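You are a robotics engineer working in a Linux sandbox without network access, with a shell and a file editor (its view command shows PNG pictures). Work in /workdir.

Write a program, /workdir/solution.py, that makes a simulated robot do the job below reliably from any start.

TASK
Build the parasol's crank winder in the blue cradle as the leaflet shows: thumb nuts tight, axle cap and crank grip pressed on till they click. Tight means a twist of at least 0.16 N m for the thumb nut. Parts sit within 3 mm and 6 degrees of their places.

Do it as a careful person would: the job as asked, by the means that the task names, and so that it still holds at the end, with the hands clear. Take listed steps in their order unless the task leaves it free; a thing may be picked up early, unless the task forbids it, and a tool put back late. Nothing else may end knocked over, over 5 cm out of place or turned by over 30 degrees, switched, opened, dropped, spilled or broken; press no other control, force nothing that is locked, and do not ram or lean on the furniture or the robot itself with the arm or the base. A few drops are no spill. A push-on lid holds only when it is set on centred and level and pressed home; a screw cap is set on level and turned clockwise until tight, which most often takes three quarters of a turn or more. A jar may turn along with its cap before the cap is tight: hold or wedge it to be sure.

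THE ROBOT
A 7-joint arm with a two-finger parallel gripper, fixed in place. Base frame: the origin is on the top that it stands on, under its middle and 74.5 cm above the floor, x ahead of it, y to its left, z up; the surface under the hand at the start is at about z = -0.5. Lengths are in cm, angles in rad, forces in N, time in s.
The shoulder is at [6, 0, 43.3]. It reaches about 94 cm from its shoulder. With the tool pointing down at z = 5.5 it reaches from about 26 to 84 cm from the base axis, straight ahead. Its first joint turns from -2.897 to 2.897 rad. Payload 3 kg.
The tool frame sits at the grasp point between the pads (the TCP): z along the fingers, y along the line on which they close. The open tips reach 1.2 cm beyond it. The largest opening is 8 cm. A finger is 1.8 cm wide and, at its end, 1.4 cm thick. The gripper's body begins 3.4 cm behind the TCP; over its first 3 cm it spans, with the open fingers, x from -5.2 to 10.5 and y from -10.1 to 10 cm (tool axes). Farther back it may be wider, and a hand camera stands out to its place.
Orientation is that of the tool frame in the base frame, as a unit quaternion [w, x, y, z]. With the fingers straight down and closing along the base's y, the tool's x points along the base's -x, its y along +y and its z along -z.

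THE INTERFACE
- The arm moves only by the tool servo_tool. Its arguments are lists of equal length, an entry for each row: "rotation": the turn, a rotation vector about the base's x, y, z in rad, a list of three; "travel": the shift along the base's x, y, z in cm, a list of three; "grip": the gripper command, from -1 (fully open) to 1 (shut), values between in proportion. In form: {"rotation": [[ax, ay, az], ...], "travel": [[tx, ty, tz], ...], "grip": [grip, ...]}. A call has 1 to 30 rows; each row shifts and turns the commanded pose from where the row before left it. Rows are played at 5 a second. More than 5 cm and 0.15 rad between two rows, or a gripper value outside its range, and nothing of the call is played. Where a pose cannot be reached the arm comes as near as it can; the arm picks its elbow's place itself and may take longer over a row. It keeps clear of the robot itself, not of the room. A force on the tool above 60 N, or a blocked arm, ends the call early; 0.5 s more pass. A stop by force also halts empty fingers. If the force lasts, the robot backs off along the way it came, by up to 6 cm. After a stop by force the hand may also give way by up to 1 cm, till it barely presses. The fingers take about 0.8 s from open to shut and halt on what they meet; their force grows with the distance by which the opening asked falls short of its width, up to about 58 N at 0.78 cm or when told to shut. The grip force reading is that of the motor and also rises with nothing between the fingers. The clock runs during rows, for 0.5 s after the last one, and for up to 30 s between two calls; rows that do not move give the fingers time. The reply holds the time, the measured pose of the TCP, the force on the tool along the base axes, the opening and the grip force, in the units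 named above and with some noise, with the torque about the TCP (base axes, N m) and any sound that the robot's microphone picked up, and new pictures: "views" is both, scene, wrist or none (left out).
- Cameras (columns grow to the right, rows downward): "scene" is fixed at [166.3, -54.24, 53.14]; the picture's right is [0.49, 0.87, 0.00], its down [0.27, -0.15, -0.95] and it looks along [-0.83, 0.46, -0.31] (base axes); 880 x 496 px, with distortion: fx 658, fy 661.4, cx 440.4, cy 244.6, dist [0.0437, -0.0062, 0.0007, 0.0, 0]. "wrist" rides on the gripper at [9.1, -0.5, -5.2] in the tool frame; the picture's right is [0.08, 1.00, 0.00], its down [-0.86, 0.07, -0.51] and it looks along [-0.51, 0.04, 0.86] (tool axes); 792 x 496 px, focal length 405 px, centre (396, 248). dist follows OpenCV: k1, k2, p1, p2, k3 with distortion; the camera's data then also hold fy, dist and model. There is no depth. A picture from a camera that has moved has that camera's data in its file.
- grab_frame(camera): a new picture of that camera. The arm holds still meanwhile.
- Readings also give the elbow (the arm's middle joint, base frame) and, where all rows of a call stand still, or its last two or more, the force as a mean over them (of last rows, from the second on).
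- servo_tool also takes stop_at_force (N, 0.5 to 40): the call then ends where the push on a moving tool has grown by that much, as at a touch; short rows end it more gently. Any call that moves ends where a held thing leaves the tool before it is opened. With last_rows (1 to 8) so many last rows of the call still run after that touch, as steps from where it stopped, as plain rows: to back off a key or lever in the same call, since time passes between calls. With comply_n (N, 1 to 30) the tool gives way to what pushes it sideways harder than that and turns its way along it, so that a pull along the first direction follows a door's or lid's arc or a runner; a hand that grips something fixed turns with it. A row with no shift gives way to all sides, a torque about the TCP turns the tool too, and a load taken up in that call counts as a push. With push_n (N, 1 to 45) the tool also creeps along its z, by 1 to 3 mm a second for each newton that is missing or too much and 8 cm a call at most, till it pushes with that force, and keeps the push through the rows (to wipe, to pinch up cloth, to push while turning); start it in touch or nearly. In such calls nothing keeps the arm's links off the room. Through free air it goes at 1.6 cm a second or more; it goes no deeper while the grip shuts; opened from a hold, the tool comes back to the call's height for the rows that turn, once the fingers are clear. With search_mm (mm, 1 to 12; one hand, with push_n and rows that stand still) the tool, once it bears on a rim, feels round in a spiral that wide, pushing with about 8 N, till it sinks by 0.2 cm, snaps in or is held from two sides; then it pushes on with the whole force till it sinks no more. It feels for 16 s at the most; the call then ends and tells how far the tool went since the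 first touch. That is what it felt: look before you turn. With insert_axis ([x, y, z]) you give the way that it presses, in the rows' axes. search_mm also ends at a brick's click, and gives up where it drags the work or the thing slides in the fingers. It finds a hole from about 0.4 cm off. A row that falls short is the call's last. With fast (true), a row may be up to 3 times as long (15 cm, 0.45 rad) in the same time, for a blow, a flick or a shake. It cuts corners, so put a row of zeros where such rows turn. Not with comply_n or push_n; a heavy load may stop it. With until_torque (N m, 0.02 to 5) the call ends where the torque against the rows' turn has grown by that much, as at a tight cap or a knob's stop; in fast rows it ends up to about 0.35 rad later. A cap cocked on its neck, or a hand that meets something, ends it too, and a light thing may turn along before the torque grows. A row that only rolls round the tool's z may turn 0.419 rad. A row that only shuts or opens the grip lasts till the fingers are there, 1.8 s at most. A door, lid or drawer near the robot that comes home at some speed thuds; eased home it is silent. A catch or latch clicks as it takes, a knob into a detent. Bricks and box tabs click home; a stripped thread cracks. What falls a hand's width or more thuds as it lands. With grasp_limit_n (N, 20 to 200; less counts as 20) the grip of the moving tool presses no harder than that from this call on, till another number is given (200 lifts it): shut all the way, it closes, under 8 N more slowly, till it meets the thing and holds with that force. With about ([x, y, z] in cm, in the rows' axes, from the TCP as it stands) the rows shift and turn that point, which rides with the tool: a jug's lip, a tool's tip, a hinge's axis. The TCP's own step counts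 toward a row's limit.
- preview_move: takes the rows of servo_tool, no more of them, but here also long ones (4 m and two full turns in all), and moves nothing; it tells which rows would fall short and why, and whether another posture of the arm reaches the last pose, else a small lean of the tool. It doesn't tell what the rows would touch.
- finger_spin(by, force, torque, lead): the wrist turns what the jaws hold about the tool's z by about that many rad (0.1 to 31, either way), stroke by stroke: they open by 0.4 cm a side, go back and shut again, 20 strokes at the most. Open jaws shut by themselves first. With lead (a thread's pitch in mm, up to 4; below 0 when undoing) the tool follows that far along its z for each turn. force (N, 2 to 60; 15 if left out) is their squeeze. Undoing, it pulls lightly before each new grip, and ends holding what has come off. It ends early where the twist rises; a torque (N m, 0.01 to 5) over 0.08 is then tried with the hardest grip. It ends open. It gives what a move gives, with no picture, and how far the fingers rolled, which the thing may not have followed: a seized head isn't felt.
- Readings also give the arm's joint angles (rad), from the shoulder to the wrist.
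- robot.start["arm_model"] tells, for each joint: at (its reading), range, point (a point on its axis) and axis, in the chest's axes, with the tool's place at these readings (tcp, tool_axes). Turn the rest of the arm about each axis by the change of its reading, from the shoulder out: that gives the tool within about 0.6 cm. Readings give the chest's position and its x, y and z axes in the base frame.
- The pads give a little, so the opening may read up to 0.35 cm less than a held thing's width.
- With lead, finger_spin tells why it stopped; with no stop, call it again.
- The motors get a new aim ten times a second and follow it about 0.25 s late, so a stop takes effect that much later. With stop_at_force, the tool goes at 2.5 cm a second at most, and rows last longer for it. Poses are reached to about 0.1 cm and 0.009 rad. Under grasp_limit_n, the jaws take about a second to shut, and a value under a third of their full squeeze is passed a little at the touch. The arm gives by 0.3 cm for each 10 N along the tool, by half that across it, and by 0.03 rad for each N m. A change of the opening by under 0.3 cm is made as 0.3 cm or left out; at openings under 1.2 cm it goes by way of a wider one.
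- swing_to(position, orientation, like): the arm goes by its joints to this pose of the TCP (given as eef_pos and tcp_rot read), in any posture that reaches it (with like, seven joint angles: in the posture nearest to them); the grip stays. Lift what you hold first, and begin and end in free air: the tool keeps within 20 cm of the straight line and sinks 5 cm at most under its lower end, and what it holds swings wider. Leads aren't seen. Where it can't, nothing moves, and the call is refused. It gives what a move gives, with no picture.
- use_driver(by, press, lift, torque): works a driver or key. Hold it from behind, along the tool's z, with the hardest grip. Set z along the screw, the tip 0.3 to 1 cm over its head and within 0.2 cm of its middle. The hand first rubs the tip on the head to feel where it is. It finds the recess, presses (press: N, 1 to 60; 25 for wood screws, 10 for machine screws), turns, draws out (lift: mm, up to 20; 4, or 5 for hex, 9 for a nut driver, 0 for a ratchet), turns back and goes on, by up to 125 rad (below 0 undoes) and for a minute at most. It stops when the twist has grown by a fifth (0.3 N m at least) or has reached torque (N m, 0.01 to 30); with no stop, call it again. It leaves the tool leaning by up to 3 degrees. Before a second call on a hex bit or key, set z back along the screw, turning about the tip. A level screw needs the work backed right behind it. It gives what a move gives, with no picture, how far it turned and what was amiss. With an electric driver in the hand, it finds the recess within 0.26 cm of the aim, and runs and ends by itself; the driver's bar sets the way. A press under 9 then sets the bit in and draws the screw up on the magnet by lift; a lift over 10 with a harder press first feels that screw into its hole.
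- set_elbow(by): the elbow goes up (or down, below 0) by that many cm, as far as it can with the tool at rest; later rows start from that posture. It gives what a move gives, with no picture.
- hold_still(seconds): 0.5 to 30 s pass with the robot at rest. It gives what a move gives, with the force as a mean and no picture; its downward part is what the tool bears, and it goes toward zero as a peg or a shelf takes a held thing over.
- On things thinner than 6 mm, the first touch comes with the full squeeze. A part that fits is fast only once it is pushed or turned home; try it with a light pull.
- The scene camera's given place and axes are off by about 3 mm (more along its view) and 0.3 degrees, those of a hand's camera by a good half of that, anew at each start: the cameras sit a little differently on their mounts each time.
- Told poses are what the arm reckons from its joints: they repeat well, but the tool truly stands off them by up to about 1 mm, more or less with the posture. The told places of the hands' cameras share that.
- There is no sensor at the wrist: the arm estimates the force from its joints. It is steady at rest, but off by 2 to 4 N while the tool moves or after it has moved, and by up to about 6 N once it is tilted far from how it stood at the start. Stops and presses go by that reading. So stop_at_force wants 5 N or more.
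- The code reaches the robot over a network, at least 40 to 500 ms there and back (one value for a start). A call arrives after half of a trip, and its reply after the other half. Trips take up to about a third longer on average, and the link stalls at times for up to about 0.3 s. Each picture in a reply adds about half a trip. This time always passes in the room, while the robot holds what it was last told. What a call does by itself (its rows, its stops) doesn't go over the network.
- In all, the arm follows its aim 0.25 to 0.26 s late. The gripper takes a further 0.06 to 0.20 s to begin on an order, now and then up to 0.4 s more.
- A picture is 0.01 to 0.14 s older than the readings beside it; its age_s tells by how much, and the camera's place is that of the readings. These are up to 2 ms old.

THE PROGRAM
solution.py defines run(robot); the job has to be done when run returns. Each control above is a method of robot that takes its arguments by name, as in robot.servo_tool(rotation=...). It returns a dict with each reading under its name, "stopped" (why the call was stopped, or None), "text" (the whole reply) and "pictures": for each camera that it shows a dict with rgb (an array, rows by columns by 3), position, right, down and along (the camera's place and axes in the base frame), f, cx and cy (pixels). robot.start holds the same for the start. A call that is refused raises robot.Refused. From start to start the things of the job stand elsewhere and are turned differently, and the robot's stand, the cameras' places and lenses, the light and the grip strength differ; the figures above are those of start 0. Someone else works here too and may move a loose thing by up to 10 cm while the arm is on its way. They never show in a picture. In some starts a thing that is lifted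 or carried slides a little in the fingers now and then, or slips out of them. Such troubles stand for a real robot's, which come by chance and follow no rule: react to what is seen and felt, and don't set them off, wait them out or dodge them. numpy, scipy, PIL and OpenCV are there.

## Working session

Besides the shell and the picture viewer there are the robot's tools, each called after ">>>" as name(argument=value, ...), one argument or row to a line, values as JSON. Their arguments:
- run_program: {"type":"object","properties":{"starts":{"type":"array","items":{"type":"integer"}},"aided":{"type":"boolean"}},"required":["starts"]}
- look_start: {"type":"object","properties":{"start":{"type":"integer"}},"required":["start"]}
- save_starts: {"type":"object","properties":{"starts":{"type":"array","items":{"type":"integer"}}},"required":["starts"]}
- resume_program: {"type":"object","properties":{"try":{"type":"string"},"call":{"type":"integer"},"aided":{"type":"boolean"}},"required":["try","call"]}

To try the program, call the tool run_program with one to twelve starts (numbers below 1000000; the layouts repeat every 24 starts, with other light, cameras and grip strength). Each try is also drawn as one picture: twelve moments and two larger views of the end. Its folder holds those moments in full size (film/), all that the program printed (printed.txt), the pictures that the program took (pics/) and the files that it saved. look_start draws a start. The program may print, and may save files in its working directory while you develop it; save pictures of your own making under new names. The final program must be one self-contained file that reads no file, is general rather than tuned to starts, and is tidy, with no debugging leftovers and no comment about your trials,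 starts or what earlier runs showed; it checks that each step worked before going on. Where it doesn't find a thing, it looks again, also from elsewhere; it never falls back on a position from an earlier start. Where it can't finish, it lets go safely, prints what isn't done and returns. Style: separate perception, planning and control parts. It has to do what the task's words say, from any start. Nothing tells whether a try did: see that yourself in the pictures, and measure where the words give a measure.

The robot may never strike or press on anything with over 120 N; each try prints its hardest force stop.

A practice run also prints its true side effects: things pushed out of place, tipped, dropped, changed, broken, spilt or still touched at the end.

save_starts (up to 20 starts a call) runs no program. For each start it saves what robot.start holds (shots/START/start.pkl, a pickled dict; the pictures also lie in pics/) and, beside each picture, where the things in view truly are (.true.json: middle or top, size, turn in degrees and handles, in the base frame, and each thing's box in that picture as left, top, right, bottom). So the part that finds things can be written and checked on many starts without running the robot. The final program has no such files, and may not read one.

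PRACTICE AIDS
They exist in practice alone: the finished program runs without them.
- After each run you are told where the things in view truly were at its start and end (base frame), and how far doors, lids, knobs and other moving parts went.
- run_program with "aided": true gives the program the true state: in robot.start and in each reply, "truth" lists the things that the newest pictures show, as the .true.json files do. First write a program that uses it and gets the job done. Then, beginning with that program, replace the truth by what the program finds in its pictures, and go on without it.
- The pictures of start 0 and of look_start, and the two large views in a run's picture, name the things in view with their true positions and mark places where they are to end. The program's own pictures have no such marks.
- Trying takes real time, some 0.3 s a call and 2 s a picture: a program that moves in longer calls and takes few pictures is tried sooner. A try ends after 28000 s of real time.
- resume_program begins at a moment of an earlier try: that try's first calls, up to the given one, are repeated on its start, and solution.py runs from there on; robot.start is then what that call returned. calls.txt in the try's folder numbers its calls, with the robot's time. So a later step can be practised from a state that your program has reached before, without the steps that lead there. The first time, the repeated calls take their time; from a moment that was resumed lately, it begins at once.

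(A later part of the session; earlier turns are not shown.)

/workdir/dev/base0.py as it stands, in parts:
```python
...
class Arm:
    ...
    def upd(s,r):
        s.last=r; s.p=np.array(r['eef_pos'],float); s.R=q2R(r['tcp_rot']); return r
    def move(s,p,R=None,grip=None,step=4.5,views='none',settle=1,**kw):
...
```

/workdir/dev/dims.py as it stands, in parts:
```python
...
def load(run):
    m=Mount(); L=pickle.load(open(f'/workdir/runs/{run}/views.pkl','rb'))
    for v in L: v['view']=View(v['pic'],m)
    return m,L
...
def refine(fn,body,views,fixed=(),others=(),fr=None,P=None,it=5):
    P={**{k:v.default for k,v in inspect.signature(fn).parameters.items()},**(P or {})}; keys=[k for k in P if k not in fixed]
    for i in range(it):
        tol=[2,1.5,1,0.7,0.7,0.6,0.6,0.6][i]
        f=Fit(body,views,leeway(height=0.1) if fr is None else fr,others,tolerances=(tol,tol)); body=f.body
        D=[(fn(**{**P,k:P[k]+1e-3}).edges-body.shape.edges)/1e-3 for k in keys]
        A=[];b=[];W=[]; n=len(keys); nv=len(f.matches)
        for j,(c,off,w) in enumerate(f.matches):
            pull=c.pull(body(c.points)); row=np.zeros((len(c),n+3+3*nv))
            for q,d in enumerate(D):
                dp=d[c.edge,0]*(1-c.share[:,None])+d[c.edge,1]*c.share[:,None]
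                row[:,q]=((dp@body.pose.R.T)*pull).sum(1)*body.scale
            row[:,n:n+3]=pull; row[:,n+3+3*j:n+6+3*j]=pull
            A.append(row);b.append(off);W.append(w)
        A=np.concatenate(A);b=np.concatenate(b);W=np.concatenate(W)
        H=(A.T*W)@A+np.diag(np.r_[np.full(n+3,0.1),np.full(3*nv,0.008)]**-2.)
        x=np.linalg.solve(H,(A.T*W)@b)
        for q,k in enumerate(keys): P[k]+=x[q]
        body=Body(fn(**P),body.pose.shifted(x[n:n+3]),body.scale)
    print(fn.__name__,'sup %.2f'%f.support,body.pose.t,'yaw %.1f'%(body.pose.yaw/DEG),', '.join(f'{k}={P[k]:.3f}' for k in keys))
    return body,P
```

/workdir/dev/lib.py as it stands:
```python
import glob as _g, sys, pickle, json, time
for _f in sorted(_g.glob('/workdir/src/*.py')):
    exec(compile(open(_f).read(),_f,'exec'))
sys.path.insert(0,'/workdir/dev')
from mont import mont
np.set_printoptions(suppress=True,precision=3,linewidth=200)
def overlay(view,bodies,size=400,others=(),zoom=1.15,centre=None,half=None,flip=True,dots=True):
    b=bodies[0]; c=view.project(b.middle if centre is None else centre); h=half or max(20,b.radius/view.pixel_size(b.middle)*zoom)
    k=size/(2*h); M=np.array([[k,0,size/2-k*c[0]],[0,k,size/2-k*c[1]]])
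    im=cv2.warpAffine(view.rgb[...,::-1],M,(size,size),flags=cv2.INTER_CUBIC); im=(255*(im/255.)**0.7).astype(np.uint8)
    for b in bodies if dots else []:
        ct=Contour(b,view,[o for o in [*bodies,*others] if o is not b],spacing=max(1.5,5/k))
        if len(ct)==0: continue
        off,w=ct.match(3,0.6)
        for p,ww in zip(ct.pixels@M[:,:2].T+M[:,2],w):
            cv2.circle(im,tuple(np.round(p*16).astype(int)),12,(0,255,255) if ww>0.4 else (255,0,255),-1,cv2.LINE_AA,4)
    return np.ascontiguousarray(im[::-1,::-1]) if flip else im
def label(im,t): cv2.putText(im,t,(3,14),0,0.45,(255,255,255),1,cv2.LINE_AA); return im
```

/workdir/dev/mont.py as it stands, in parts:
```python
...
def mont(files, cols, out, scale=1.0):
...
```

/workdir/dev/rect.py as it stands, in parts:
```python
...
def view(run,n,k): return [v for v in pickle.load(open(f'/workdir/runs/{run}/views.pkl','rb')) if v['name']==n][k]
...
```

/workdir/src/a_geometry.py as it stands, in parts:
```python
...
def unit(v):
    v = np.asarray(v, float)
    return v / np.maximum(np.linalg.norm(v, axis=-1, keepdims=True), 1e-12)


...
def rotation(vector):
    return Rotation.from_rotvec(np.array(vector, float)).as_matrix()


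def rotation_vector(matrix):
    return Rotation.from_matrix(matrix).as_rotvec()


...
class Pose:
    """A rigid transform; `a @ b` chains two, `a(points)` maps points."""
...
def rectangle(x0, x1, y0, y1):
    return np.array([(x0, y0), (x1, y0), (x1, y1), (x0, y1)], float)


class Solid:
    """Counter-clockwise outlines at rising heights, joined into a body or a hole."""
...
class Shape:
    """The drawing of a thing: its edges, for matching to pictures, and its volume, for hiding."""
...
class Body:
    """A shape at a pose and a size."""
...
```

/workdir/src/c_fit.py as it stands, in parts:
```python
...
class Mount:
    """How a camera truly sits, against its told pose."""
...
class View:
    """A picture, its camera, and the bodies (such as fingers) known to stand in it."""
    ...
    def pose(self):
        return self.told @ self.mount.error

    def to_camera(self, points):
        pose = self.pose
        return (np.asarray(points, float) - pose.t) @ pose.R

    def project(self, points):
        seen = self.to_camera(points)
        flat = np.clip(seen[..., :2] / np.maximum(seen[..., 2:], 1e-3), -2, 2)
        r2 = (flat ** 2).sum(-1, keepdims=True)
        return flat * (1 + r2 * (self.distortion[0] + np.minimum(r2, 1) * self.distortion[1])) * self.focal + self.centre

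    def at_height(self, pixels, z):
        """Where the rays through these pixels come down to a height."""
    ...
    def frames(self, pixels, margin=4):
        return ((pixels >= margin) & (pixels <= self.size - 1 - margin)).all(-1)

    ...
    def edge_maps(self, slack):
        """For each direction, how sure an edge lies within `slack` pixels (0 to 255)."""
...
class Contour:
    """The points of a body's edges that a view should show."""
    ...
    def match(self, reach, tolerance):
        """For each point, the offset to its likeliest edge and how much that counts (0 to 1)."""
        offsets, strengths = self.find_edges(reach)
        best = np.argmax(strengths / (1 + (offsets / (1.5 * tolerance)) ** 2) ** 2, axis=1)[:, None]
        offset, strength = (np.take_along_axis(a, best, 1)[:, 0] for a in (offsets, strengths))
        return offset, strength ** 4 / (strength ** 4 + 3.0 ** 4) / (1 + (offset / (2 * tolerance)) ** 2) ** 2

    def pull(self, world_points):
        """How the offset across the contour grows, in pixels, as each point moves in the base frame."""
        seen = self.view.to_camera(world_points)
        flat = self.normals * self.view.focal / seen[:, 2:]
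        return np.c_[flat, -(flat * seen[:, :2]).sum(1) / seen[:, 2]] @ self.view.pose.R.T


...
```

View /workdir/view/m1.png

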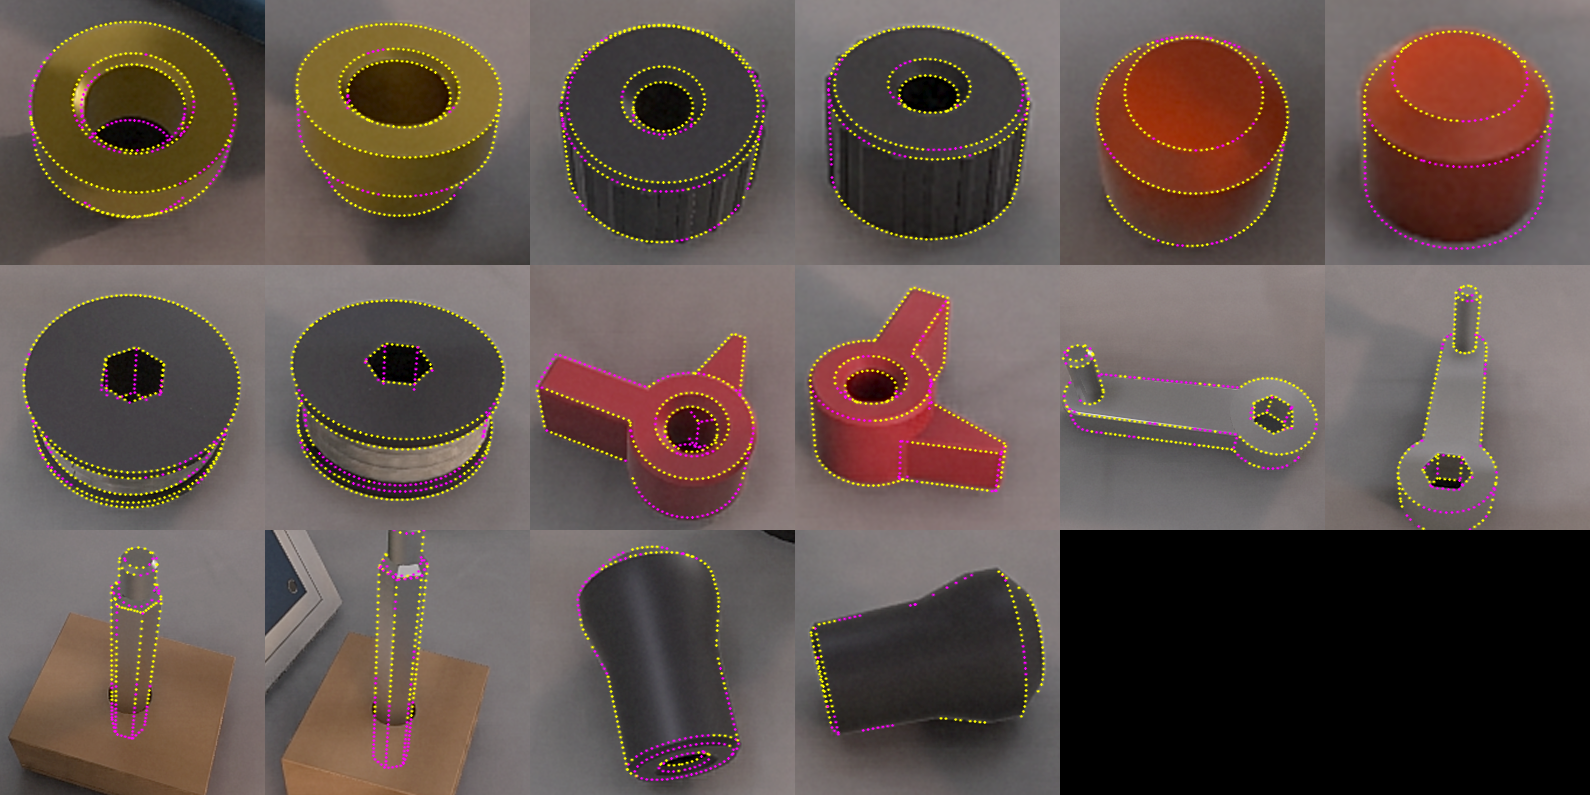

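View /workdir/view/m2.png

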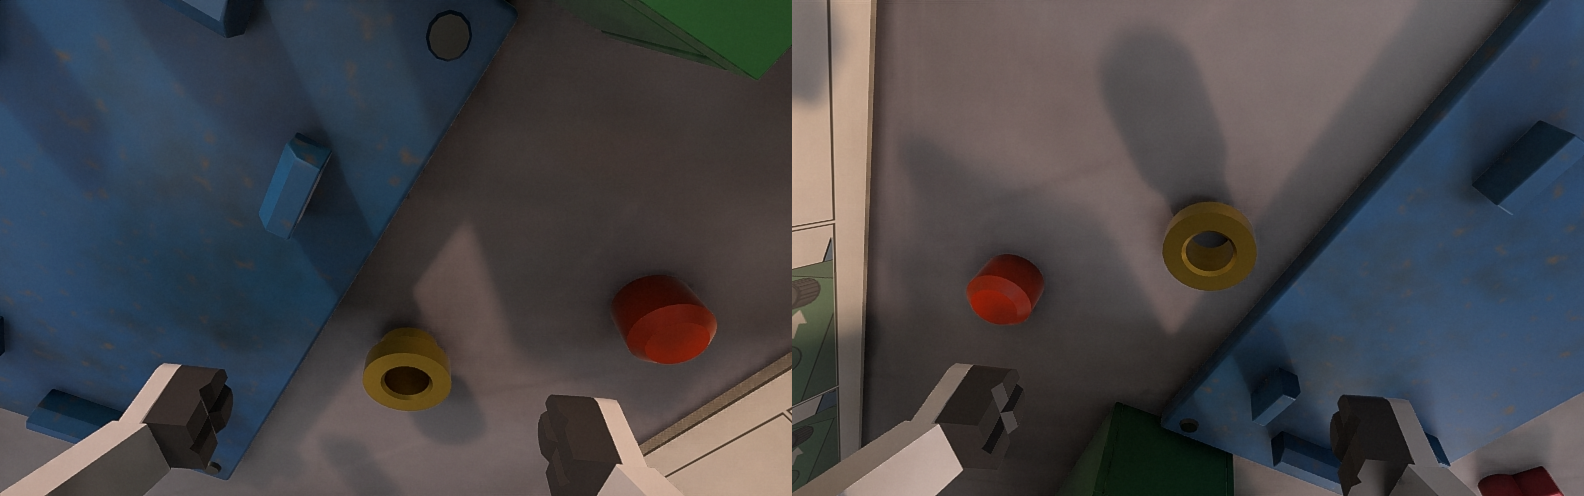

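```bash
cd /workdir/dev && cat > d3.py <<'EOF'
from dims import *
m,L=load('010_start23'); m.error=Pose(*pickle.load(open(f'/workdir/runs/010_start23/mount.pkl','rb')))
def toolpose(p,q): return Pose(Rotation.from_quat([*q[1:],q[0]]).as_matrix(),p)
def plane(view,T,o,ex,ey,ur,vr,ppc,step=0.5,g=0.5):
    U,V=np.meshgrid(np.arange(*ur,1/ppc),np.arange(*vr,1/ppc))
    P=T(np.array(o)+U[...,None]*ex+V[...,None]*ey)
    im=cv2.remap(view.rgb[...,::-1].copy(),view.project(P).astype(np.float32),None,cv2.INTER_CUBIC); im=(255*(im/255.)**g).astype(np.uint8)
    for x in np.arange(-40,40,step):
        for y in np.arange(-40,40,step):
            big=abs(x/step/2-round(x/step/2))<1e-6 and abs(y/step/2-round(y/step/2))<1e-6
            cv2.circle(im,(int(round((x-ur[0])*ppc)),int(round((y-vr[0])*ppc))),3 if abs(x)+abs(y)<1e-6 else 1 if big else 0,(0,255,255),-1)
    return im
if __name__=='__main__':
    v=L[4]; T=toolpose(v['pos'],v['rot'])
    out=[plane(v['view'],T,(0.9,-4,0),Y_AXIS,UP,(-3,1),(-3,2),100),plane(v['view'],T,(0.9,4,0),Y_AXIS,UP,(-1,3),(-3,2),100),
      plane(v['view'],T,(0,-4,0),X_AXIS,UP,(-2,2),(-3,2),100),plane(L[2]['view'],toolpose(L[2]['pos'],L[2]['rot']),(0,-4,0),X_AXIS,UP,(-2,2),(-3,2),100)]
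    for s,ex in ((3,X_AXIS),(14,X_AXIS),(6,Y_AXIS),(10,Y_AXIS)):
        d=pickle.load(open(f'/workdir/shots/{s}/start.pkl','rb'))
        out.append(plane(View(d['pictures']['scene'],Mount()),toolpose(d['eef_pos'],d['tcp_rot']),(0,0,0),ex,UP,(-16,16),(-36,4),12.5,step=2.5,g=0.8))
    mont(out,4,'/workdir/view/m1.png')
EOF
python3 d3.py
```

```text
(no output)
```

View /workdir/view/m1.png

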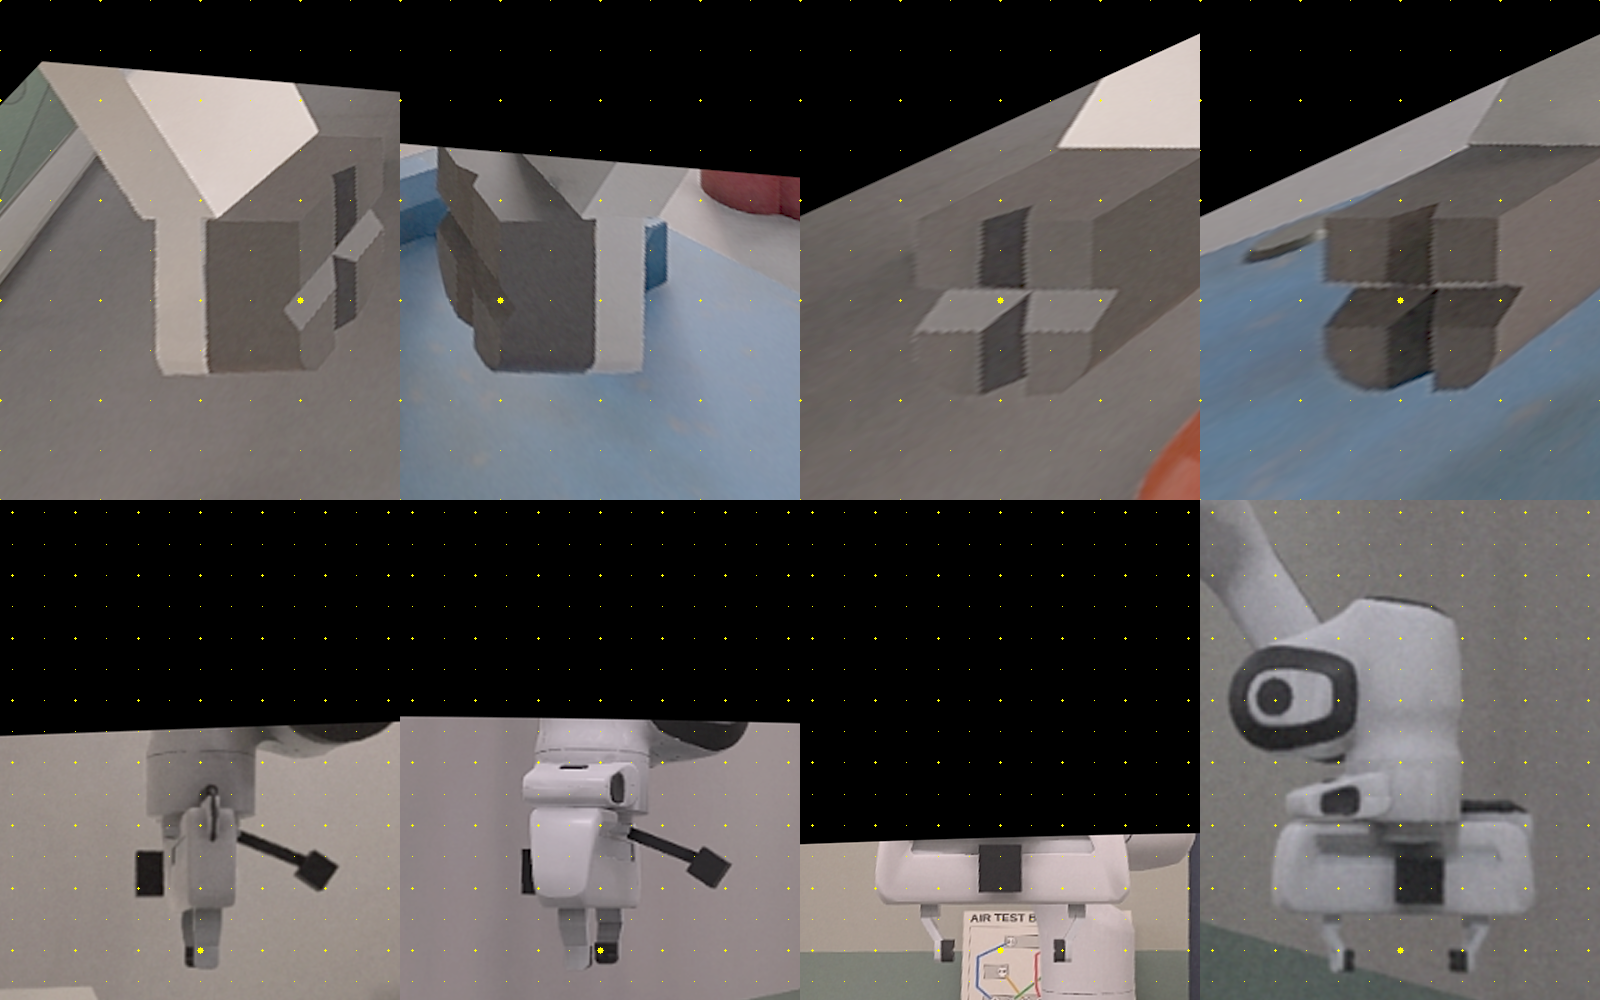

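```bash
cd /workdir/dev && cat >> params.py <<'EOF'
def finger(w=0.88,z0=-0.53,tip=1.22,rr=0.5,y0=0.0,y1=0.93,y2=1.45,w2=0.88,zs=-0.56,s0=0.85,s1=1.6,t0=2.1,t1=2.85,ws=0.9,wt=1.05):
    def rounded(w,ya,yb,z0):
        return Solid([(rectangle(-w,w,ya,yb),z0)]+[(rectangle(-x,x,ya,yb),z) for a in np.array([0,20,40,60,80])*DEG for x,z in [(w-rr+rr*np.cos(a),tip-rr+rr*np.sin(a))]])
    return Shape(rounded(w,y0,y1,z0),rounded(w,y1,y2,z0),Solid([(rectangle(-wt,wt,t0,t1),-2.6),(rectangle(-ws,ws,s0,s1),z0)]))
def toolpose(p,q): return Pose(Rotation.from_quat([*q[1:],q[0]]).as_matrix(),p)
EOF
cat > d4.py <<'EOF'
from dims import *
import os
S=sorted(int(s) for s in os.listdir('/workdir/shots'))[:120]
P={k:v.default for k,v in inspect.signature(finger).parameters.items()}; keys=[k for k in P if k not in('w2','zs','rr')]
data=[]
for s in S:
    d=pickle.load(open(f'/workdir/shots/{s}/start.pkl','rb')); pic=dict(d['pictures']['wrist']); pic['rgb']=pic['rgb'][260:]; pic['cy']-=260
    v=View(pic,Mount()); T=toolpose(d['eef_pos'],d['tcp_rot'])
    data.append((v,[T@Pose.at(y=4),T@Pose.at(y=-4,yaw=np.pi)],T))
sh=finger(**P)
# coarse search
for v,poses,T in data:
    best=(-1,None); C=[Contour(Body(sh,p),v) for p in poses]; pts=np.concatenate([p(c.points) for p,c in zip(poses,C)]); n=np.concatenate([c.normals for c in C])
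    layer=np.round(np.arctan2(n[:,1],n[:,0])/np.pi*12).astype(int)%12
    g=np.arange(-0.6,0.61,0.06); sft=np.array(list(itertools.product(g,g,g[::2])))
    q=v.to_camera(pts)[None]-sft[:,None]; px=np.round(q[...,:2]/q[...,2:]*v.focal+v.centre).astype(int); ok=v.frames(px,0); px=np.clip(px,0,v.size-1)
    sc=(v.edge_maps(2)[layer,px[...,1],px[...,0]]*ok).sum(1)/(ok.sum(1)+30)
    v.mount.error=Pose(t=sft[sc.argmax()]); v._edge_maps={}
prior=np.repeat([0.2,0.17*DEG],3)
for tol in (3,2,1.5,1,0.8,0.7,0.6,0.6):
    D=[(finger(**{**P,k:P[k]+1e-3}).edges-sh.edges)/1e-3 for k in keys]; n=len(keys)
    H=np.zeros((n+6*len(data),)*2); g=np.zeros(len(H)); sup=[]
    for j,(v,poses,T) in enumerate(data):
        idx=np.r_[np.arange(n),n+6*j+np.arange(6)]; ws=[]
        for p in poses:
            b=Body(sh,p); c=Contour(b,v)
            if len(c)<5: continue
            off,w=c.match(2*tol+2,tol); pts=b(c.points); pull=c.pull(pts); sp=pull@v.pose.R
            A=np.c_[np.array([(((d[c.edge,0]*(1-c.share[:,None])+d[c.edge,1]*c.share[:,None])@p.R.T)*pull).sum(1) for d in D]).T,-sp,-np.cross(v.to_camera(pts),sp)]
            H[np.ix_(idx,idx)]+=(A.T*w)@A/4; g[idx]+=(A.T*w)@off/4; ws+=list(w)
        sup.append(np.mean(ws)); k=idx[n:]; H[k,k]+=prior**-2; g[k]-=np.r_[v.mount.error.t,rotation_vector(v.mount.error.R)]/prior**2
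    H[np.arange(n),np.arange(n)]+=100
    x=np.linalg.solve(H,g)
    for q,k in enumerate(keys): P[k]+=x[q]
    for j,(v,_,_) in enumerate(data): v.mount.error=v.mount.error@Pose(rotation(x[n+6*j+3:n+6*j+6]),x[n+6*j:n+6*j+3])
    sh=finger(**P)
print(', '.join(f'{k}={P[k]:.3f}' for k in keys)); print(np.percentile(sup,[0,5,25,50,100]))
E=np.array([np.r_[T.R.T@v.told.R@v.mount.error.t,v.mount.error.t,rotation_vector(v.mount.error.R)/DEG] for v,_,T in data]); print(E.mean(0),E.std(0),np.abs(E).max(0)); print(E[3],E[23])
mont([overlay(v,[Body(sh,p[k%2])],265,zoom=0.6,centre=p[k%2]([0,0.8,0])) for k,(v,p,_) in enumerate(data[:12])],6,'/workdir/view/m1.png')
EOF
python3 d4.py
```

```text
w=0.864, z0=-0.603, tip=1.151, y0=-0.035, y1=0.894, y2=1.380, s0=0.790, s1=1.540, t0=1.776, t1=2.548, ws=0.826, wt=1.136
[0.499 0.53  0.574 0.608 0.692]
[ 0.037 -0.125  0.049 -0.125 -0.059  0.018  0.004 -0.01   0.009] [0.148 0.096 0.189 0.096 0.12  0.208 0.046 0.052 0.094] [0.504 0.356 0.526 0.352 0.395 0.642 0.138 0.167 0.27 ]
[ 0.065 -0.253 -0.057 -0.248 -0.008 -0.099  0.041 -0.031  0.032] [ 0.276 -0.099  0.15  -0.08  -0.319 -0.023  0.049 -0.033  0.011]
```

View /workdir/view/m1.png

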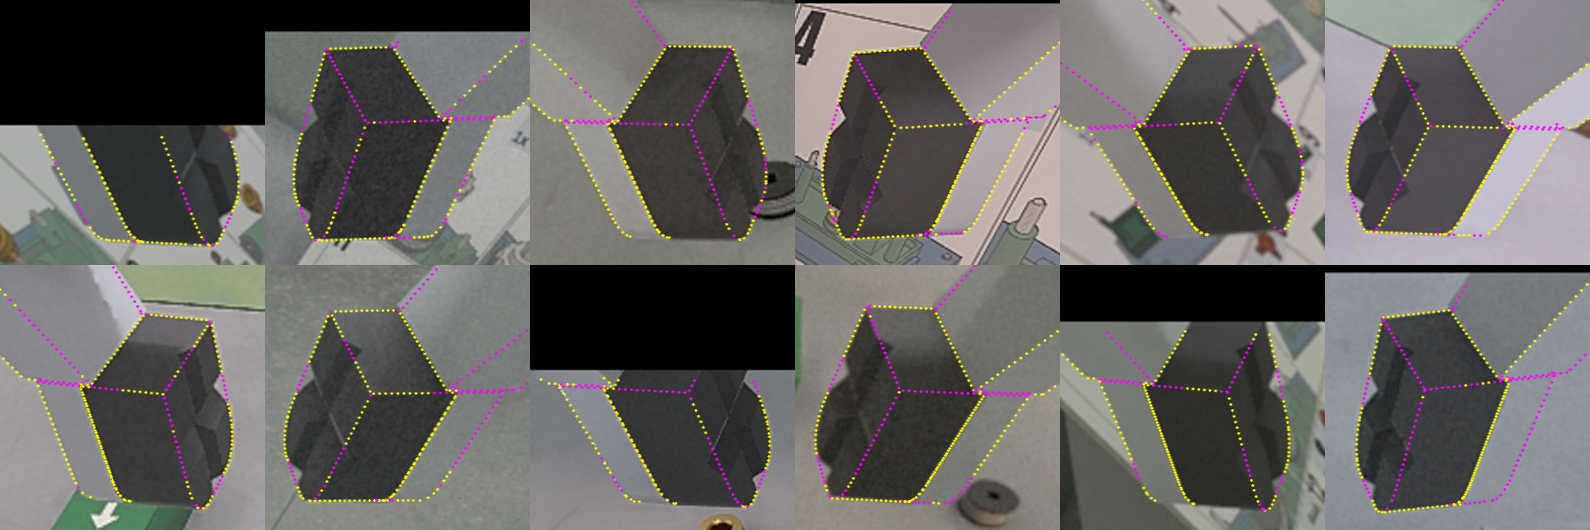

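```bash
cd /workdir/dev && cat > d5.py <<'EOF'
from d3 import *
def shot(s):
    d=pickle.load(open(f'/workdir/shots/{s}/start.pkl','rb')); t=json.load(open(f'/workdir/shots/{s}/pics/000_scene.true.json'))['things']; return d,{x['name']:x for x in t}
d,t=shot(2); v=View(d['pictures']['wrist'],Mount())
c=v.at_height([(307,214),(484,245),(455,318),(299,298)],-0.1); print(c); o=c.mean(0); ex=unit(c[1]+c[2]-c[0]-c[3])
a=plane(v,Pose(),o,ex*1.007,-np.cross(UP,ex)*1.007,(-11,11),(-7,7),36)
d,t=shot(3); v=View(d['pictures']['wrist'],Mount()); lf=t['leaflet']; print(lf)
T=Pose.at(*lf['centre'][:2],-0.5,lf['yaw']*DEG); s=lf['size'][0]/40
px=[(168,11),(555,262)]; print(T.inv(v.at_height(px,-0.4))/s)
v=View(d['pictures']['scene'],Mount()); print(T.inv(v.at_height([(125,143),(330,137)],28.05))/s, T.inv(v.at_height([(233,362),(403,286),(120,341)],-0.5))/s)
lean=33*DEG
b=plane(View(d['pictures']['wrist'],Mount()),T,np.array([0,-9.2,0.1])*s,X_AXIS*s,-np.array([0,np.sin(lean),np.cos(lean)])*s,(-22,22),(-27,1),18,step=1,g=0.9)
out=[a,b]
for s in (1,5,13,20):
    d,t=shot(s); out.append(plane(View(d['pictures']['scene'],Mount()),Pose(),(0,0,10),X_AXIS,-Y_AXIS,(-40,40),(-40,40),5,step=5,g=0.6))
mont([np.hstack([x[:500,:792] for x in out[:2]]),np.hstack(out[2:])],1,'/workdir/view/m1.png')
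EOF
python3 d5.py
```

```text
[[ 11.158 -55.361  -0.1  ]
 [ 13.954 -36.869  -0.1  ]
 [ 25.21  -38.118  -0.1  ]
 [ 22.677 -57.167  -0.1  ]]
{'name': 'leaflet', 'centre': [71.1, 2.9, 13.8], 'size': [45.3, 20.8, 28.6], 'yaw': -126.0, 'tilt': 0, 'foot_top_z': [-0.5, 28.1], 'box': [120, 136, 404, 367]}
[[ 19.715  -8.963   0.088]
 [-20.54   -9.201   0.088]]
[[-21.338   3.634  25.21 ]
 [ 10.872  -1.772  25.21 ]] [[-19.172  -8.023   0.   ]
 [ 21.476  -8.14    0.   ]
 [-18.794  10.689   0.   ]]
```

View /workdir/view/m1.png

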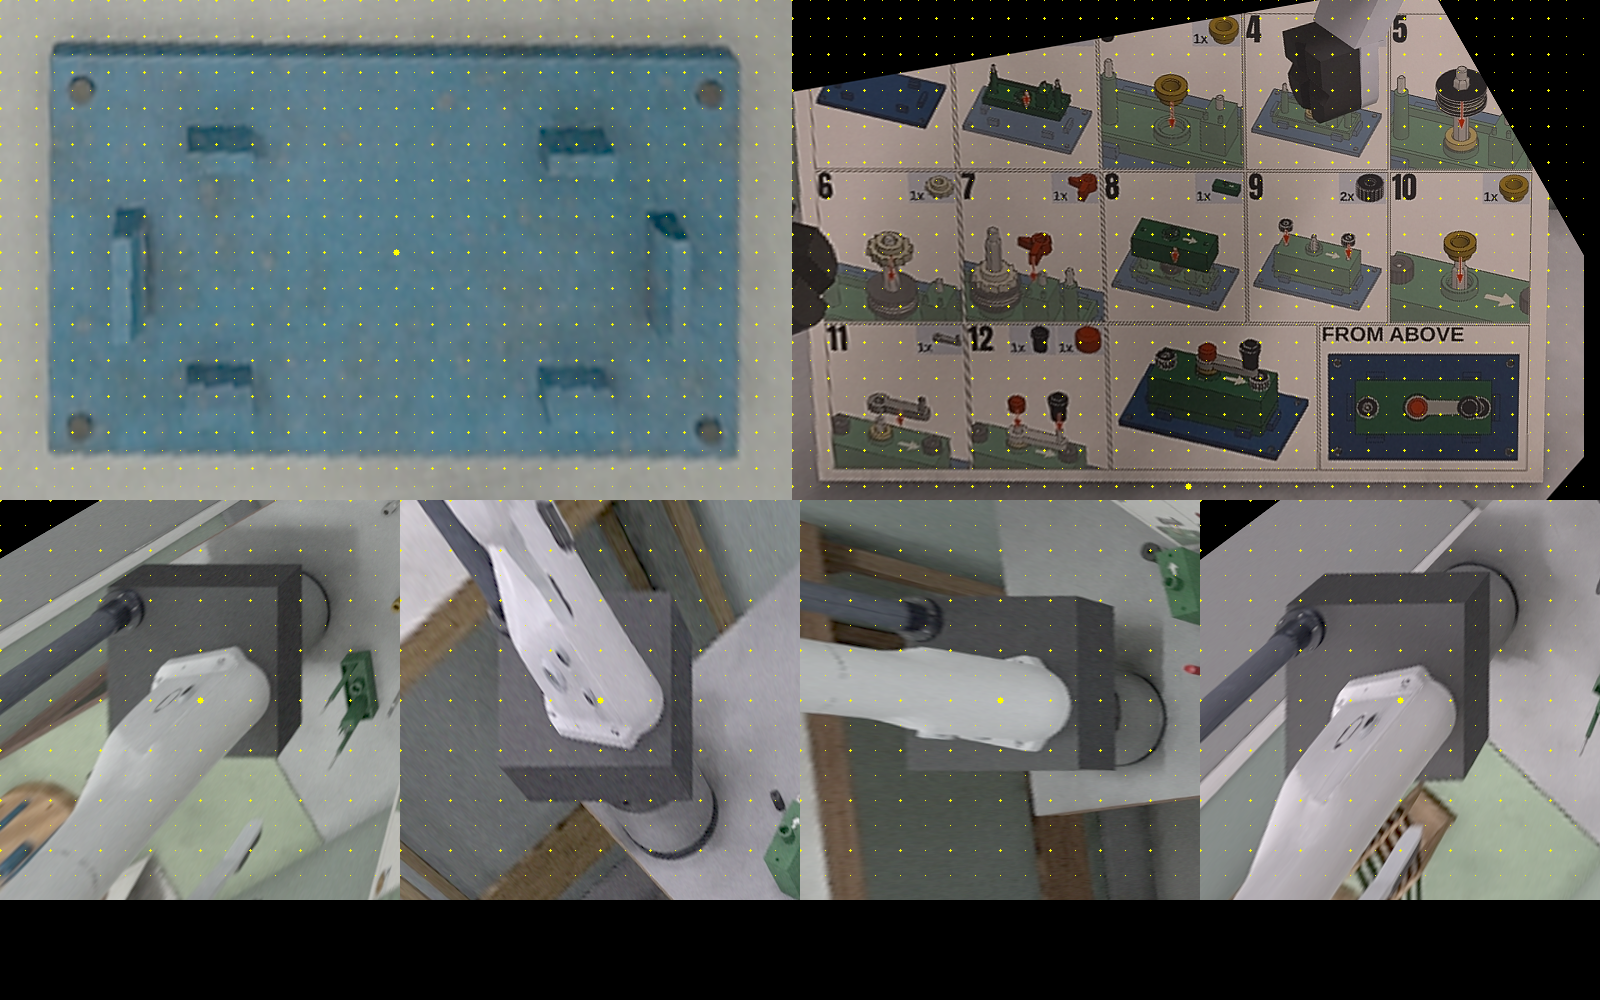

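```bash
cd /workdir && cat dev/base0.py > solution.py; cat >> solution.py <<'EOF'
def run(robot):
    import sys; out=open('log.txt','w')
    def P(*a): print(*a,file=out,flush=True)
    a=Arm(robot)
    for p in ([50,0,1],[90,0,1],[22,4,1],[19,11,1],[25,0,25]):
        r=robot.preview_move(rotation=[[0,0,0]]*2,travel=[list((np.array(p)-a.p)/2)]*2,grip=[-1]*2); P(p,{k:v for k,v in r.items() if k!='truth'})
    r=robot.preview_move(rotation=[[0,0,-1.5]]*2,travel=[[0,0,0]]*2,grip=[-1]*2); P(r['text'])
    a.move([50,10,15],settle=2); p0=a.p.copy(); cmd=np.zeros(3); P(p0)
    def step(d,w=(0,0,0),n=1,z=0,g=-1,**kw):
        nonlocal cmd
        cmd=cmd+np.array(d)*n
        r=a.upd(robot.servo_tool(rotation=[list(w)]*n+[[0,0,0]]*z,travel=[list(d)]*n+[[0,0,0]]*z,grip=[g]*(n+z),**kw))
        P(d,n,'cmd',cmd.round(2),'err',(a.p-[50,10,15]-cmd).round(2),r['tcp_rot'],r['contact_force'],r['opening'],r['time'],r['stopped'] or '')
        return r
    step([0,0,0]); step([0,0,0],z=8)
    for d in [[.05,0,0]]*3+[[-.05,0,0]]*5+[[0,.05,0]]*3+[[0,-.05,0]]*4+[[0,0,.05]]*3+[[0,0,-.5]]*3+[[0,0,.5]]*2: step(d)
    for g in (0,-0.5,0.5,0.8,1): step([0,0,0],g=g)
    r=step([0,0,-1],n=20,g=1,stop_at_force=6); P(r['text'])
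    step([0,0,0],z=3,g=1)
    r=step([0,0,0],z=10,g=1,push_n=20); P(r['text'])
    step([0,0,0],z=3,g=1)
    step([0,0,0.5],g=1); step([0,0,0.5],g=1); step([0,0,4],g=1)
EOF
```

```text
(no output)
```

>>> run_program(
  starts=[0],
  aided=true,
)

```text
start 0: the program ran to its end; ended at 48 s after 44 calls; force stops 0; side effects: none; picture: runs/011_start0/film.png
truly, at the start (base frame, cm): green winder case middle [85.3, -0.9, 2.8], turned -65.0 degrees; brass bush middle [34.5, 18.6, 0.2], turned 53.0 degrees; hex axle middle [75.0, 16.3, 4.0], turned -59.0 degrees; cord spool middle [51.2, 1.6, 0.3], turned 104.0 degrees; ratchet wheel middle [39.9, 28.4, 0.1], turned 32.0 degrees; red pawl middle [37.5, 9.7, 0.0], turned 21.0 degrees; green hood middle [58.5, 25.3, 1.9], turned 148.0 degrees; brass bush middle [31.0, 37.0, 0.2], turned 158.0 degrees; crank arm middle [63.5, -0.2, 0.9], turned -163.0 degrees; thumb nut middle [70.4, 0.4, 0.1], turned -105.0 degrees; thumb nut middle [85.8, 24.0, 0.1], turned 89.0 degrees; red axle cap middle [56.1, 0.4, 0.2], turned -128.0 degrees; crank grip middle [45.6, 17.3, 0.6], turned -98.0 degrees; leaflet middle [60.9, 42.5, 12.1], turned -2.0 degrees
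truly, at the end (base frame, cm): green winder case middle [85.3, -0.9, 2.8], turned -65.0 degrees; hex axle middle [75.0, 16.3, 4.0], turned -59.0 degrees; cord spool middle [51.2, 1.6, 0.3], turned 104.0 degrees; ratchet wheel middle [39.9, 28.4, 0.1], turned 32.0 degrees; red pawl middle [37.5, 9.7, 0.0], turned 21.0 degrees; green hood middle [58.5, 25.3, 1.9], turned 148.0 degrees; brass bush middle [31.0, 37.0, 0.2], turned 158.0 degrees; crank arm middle [63.5, -0.2, 0.9], turned -163.0 degrees; thumb nut middle [70.4, 0.4, 0.1], turned -105.0 degrees; thumb nut middle [85.8, 24.0, 0.1], turned 89.0 degrees; red axle cap middle [56.1, 0.4, 0.2], turned -128.0 degrees; crank grip middle [45.6, 17.3, 0.6], turned -98.0 degrees; wooden axle block middle [75.0, 16.3, 0.8], turned -28.0 degrees; leaflet middle [60.9, 42.5, 12.1], turned -2.0 degrees
```

```bash
cd /workdir && cat $(ls -d runs/* | tail -1)/log.txt | grep -v -e ^chest -e ^elbow -e ^joint
```

```text
[50, 0, 1] {'stopped': None, 'text': 'every row is in reach', 'every row is in reach': '', 'pictures': {}}
[90, 0, 1] {'stopped': None, 'text': 'would fall short: row 2 (row 2: the arm is stretched; short by 7.2 cm and 0.0 rad; no clear posture reaches the last pose from here)', 'would fall short': 'row 2 (row 2: the arm is stretched; short by 7.2 cm and 0.0 rad; no clear posture reaches the last pose from here)', 'pictures': {}}
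[22, 4, 1] {'stopped': None, 'text': "would fall short: row 2 (row 2: the arm would meet the robot's body; short by 5.2 cm and 0.0 rad; no clear posture reaches the last pose from here; it does with the tool turned by [0.0, 0.524, 0.0] rad about the base axes)", 'would fall short': "row 2 (row 2: the arm would meet the robot's body; short by 5.2 cm and 0.0 rad; no clear posture reaches the last pose from here; it does with the tool turned by [0.0, 0.524, 0.0] rad about the base axes)", 'pictures': {}}
[19, 11, 1] {'stopped': None, 'text': "would fall short: row 2 (row 2: the arm would meet the robot's body; short by 5.9 cm and 0.0 rad; no clear posture reaches the last pose from here)", 'would fall short': "row 2 (row 2: the arm would meet the robot's body; short by 5.9 cm and 0.0 rad; no clear posture reaches the last pose from here)", 'pictures': {}}
[25, 0, 25] {'stopped': None, 'text': "would fall short: row 2 (row 2: the arm would meet the robot's body; short by 10.4 cm and 0.0 rad; another posture of the arm reaches the last pose)", 'would fall short': "row 2 (row 2: the arm would meet the robot's body; short by 10.4 cm and 0.0 rad; another posture of the arm reaches the last pose)", 'pictures': {}}
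would fall short: row 2 (row 2: joint 2, 7 at its end (1 is at the shoulder); short by 0.2 cm and 0.506 rad; another posture of the arm reaches the last pose)
[49.93  9.97 15.01]
[0, 0, 0] 1 cmd [0. 0. 0.] err [-0.07 -0.02  0.01] [0.0, 0.0, 1.0, 0.0] [-0.4, -0.5, 1.0] 8.0 4.2 
[0, 0, 0] 1 cmd [0. 0. 0.] err [-0.08 -0.02  0.01] [0.0, 0.0, 1.0, 0.0] [-0.2, -0.4, 1.1] 8.0 6.7 
[0.05, 0, 0] 1 cmd [0.05 0.   0.  ] err [-0.04  0.01  0.  ] [0.0, 0.0, 1.0, 0.0] [0.4, -0.4, 0.7] 8.0 7.6 
[0.05, 0, 0] 1 cmd [0.1 0.  0. ] err [-0.08  0.01  0.02] [0.0, 0.0, 1.0, 0.0] [0.4, -0.1, 0.6] 8.0 8.5 
[0.05, 0, 0] 1 cmd [0.15 0.   0.  ] err [-0.02 -0.05  0.  ] [0.0, 0.0, 1.0, 0.0] [0.1, -0.6, 1.3] 8.0 9.3 
[-0.05, 0, 0] 1 cmd [0.1 0.  0. ] err [ 0.03 -0.05  0.  ] [0.0, 0.0, 1.0, 0.0] [0.4, -0.6, 1.2] 8.0 10.3 
[-0.05, 0, 0] 1 cmd [0.05 0.   0.  ] err [-0.01  0.01  0.01] [0.0, 0.0, 1.0, 0.0] [0.6, -0.9, 0.8] 8.0 11.2 
[-0.05, 0, 0] 1 cmd [0. 0. 0.] err [0.04 0.   0.01] [0.0, 0.0, 1.0, 0.0] [0.5, -0.9, 0.6] 8.0 12.1 
[-0.05, 0, 0] 1 cmd [-0.05  0.    0.  ] err [ 0.   -0.03  0.02] [0.0, 0.0, 1.0, 0.0] [1.0, -1.3, 1.2] 8.0 13.0 
[-0.05, 0, 0] 1 cmd [-0.1  0.   0. ] err [ 0.04 -0.03  0.  ] [0.0, 0.0, 1.0, 0.0] [0.9, -1.6, 1.4] 8.0 13.9 
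[0, 0.05, 0] 1 cmd [-0.1   0.05  0.  ] err [-0.05 -0.01  0.  ] [0.0, 0.0, 1.0, 0.0] [0.5, -0.9, 1.7] 8.0 14.8 
[0, 0.05, 0] 1 cmd [-0.1  0.1  0. ] err [ 0.01 -0.    0.  ] [0.0, 0.0, 1.0, 0.0] [0.4, -1.6, 1.7] 8.0 15.7 
[0, 0.05, 0] 1 cmd [-0.1   0.15  0.  ] err [ 0.01 -0.05  0.  ] [0.0, 0.0, 1.0, 0.0] [0.3, -1.6, 1.9] 8.0 16.6 
[0, -0.05, 0] 1 cmd [-0.1  0.1  0. ] err [ 0.01 -0.    0.  ] [0.0, 0.0, 1.0, 0.0] [0.3, -1.5, 1.9] 8.0 17.5 
[0, -0.05, 0] 1 cmd [-0.1   0.05  0.  ] err [-0.05 -0.03  0.  ] [0.0, 0.0, 1.0, 0.0] [0.7, -1.0, 1.0] 8.0 18.4 
[0, -0.05, 0] 1 cmd [-0.1  0.   0. ] err [-0.05  0.02  0.  ] [0.0, 0.0, 1.0, 0.0] [0.6, -1.1, 0.9] 8.0 19.4 
[0, -0.05, 0] 1 cmd [-0.1  -0.05  0.  ] err [-0.04  0.01 -0.02] [0.0, 0.0, 1.0, 0.0] [0.5, -0.7, 0.8] 8.0 20.3 
[0, 0, 0.05] 1 cmd [-0.1  -0.05  0.05] err [-0.04  0.01 -0.07] [0.0, 0.0, 1.0, 0.0] [0.5, -0.8, 0.9] 8.0 21.2 
[0, 0, 0.05] 1 cmd [-0.1  -0.05  0.1 ] err [-0.03  0.02 -0.  ] [0.0, 0.0, 1.0, 0.0] [0.1, -0.3, 1.5] 8.0 22.1 
[0, 0, 0.05] 1 cmd [-0.1  -0.05  0.15] err [-0.03  0.01  0.05] [0.0, 0.0, 1.0, 0.0] [-0.5, -0.2, 0.7] 8.0 23.0 
[0, 0, -0.5] 1 cmd [-0.1  -0.05 -0.35] err [-0.03  0.02  0.02] [0.0, 0.0, 1.0, 0.0] [0.3, -0.3, 0.1] 8.0 23.9 
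[0, 0, -0.5] 1 cmd [-0.1  -0.05 -0.85] err [-0.02  0.03  0.04] [0.0, 0.0, 1.0, 0.0] [-0.3, -1.2, -0.2] 8.0 24.8 
[0, 0, -0.5] 1 cmd [-0.1  -0.05 -1.35] err [-0.    0.02 -0.03] [0.0, 0.0, 1.0, 0.0] [-1.1, -1.8, 1.5] 8.0 25.7 
[0, 0, 0.5] 1 cmd [-0.1  -0.05 -0.85] err [-0.02  0.02  0.02] [0.001, 0.0, 1.0, 0.0] [-2.3, -1.5, 0.2] 8.0 26.6 
[0, 0, 0.5] 1 cmd [-0.1  -0.05 -0.35] err [-0.05  0.01 -0.01] [0.0, 0.0, 1.0, 0.0] [-2.1, -1.3, -0.5] 8.0 27.5 
[0, 0, 0] 1 cmd [-0.1  -0.05 -0.35] err [-0.04  0.01  0.01] [0.0, 0.0, 1.0, 0.0] [-1.7, -1.1, -0.1] 4.0 28.8 
[0, 0, 0] 1 cmd [-0.1  -0.05 -0.35] err [-0.05  0.01  0.  ] [0.0, 0.0, 1.0, 0.0] [-1.8, -1.1, -0.3] 6.0 30.1 
[0, 0, 0] 1 cmd [-0.1  -0.05 -0.35] err [-0.05  0.01  0.  ] [0.0, 0.0, 1.0, 0.0] [-1.7, -0.9, -0.2] 2.0 31.4 
[0, 0, 0] 1 cmd [-0.1  -0.05 -0.35] err [-0.05  0.01 -0.01] [0.0, 0.0, 1.0, 0.0] [-1.9, -0.8, -0.4] 0.8 32.5 
[0, 0, 0] 1 cmd [-0.1  -0.05 -0.35] err [-0.05  0.01 -0.02] [0.0, 0.0, 1.0, 0.0] [-1.6, -1.0, -0.2] 0.0 33.6 
[0, 0, -1] 20 cmd [ -0.1   -0.05 -20.35] err [-0.01 -0.02  7.98] [0.0, 0.0, 1.0, 0.001] [-0.7, -1.0, 0.5] 0.0 39.5 stopped in row 13: the force on the tool changed by as much as was asked; the commanded pose now lies on the row's line, as far along as the tool got
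time: 39.5
eef_pos: [49.89, 9.93, 2.63]
tcp_rot: [0.0, 0.0, 1.0, 0.001]
contact_force: [-0.7, -1.0, 0.5]
wrist_torque: [0.18, -0.09, -0.06]
opening: 0.0
gripper_force: 44.8
stopped in row 13: the force on the tool changed by as much as was asked; the commanded pose now lies on the row's line, as far along as the tool got
[0, 0, 0] 1 cmd [ -0.1   -0.05 -20.35] err [-0.01 -0.02  7.98] [0.0, 0.0, 1.0, 0.0] [-0.4, -1.1, 0.7] 0.0 41.0 
[0, 0, 0] 1 cmd [ -0.1   -0.05 -20.35] err [-0.01 -0.03  7.97] [0.001, -0.001, 1.0, 0.003] [-7.2, -2.9, 20.0] 0.0 43.9 
time: 43.9
eef_pos: [49.89, 9.92, 2.62]
tcp_rot: [0.001, -0.001, 1.0, 0.003]
contact_force: [-7.2, -2.9, 20.0]
mean force: [-7.17, -2.73, 19.09]
wrist_torque: [0.43, -0.05, -0.04]
opening: 0.0
gripper_force: 44.9
[0, 0, 0] 1 cmd [ -0.1   -0.05 -20.35] err [-0.01 -0.03  7.97] [0.001, -0.001, 1.0, 0.003] [-7.3, -2.9, 20.2] 0.0 45.5 
[0, 0, 0.5] 1 cmd [ -0.1   -0.05 -19.85] err [-0.01 -0.03  7.47] [-0.001, -0.002, 1.0, 0.003] [-4.1, -2.2, 9.4] 0.0 46.4 
[0, 0, 0.5] 1 cmd [ -0.1   -0.05 -19.35] err [-0.02 -0.02  7.28] [-0.001, -0.001, 1.0, 0.002] [-1.7, -1.3, 1.4] 0.0 47.3 
[0, 0, 4] 1 cmd [ -0.1   -0.05 -15.35] err [-0.02  0.01  7.25] [-0.001, -0.001, 1.0, 0.002] [0.6, -0.5, 1.7] 0.0 48.2 
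```

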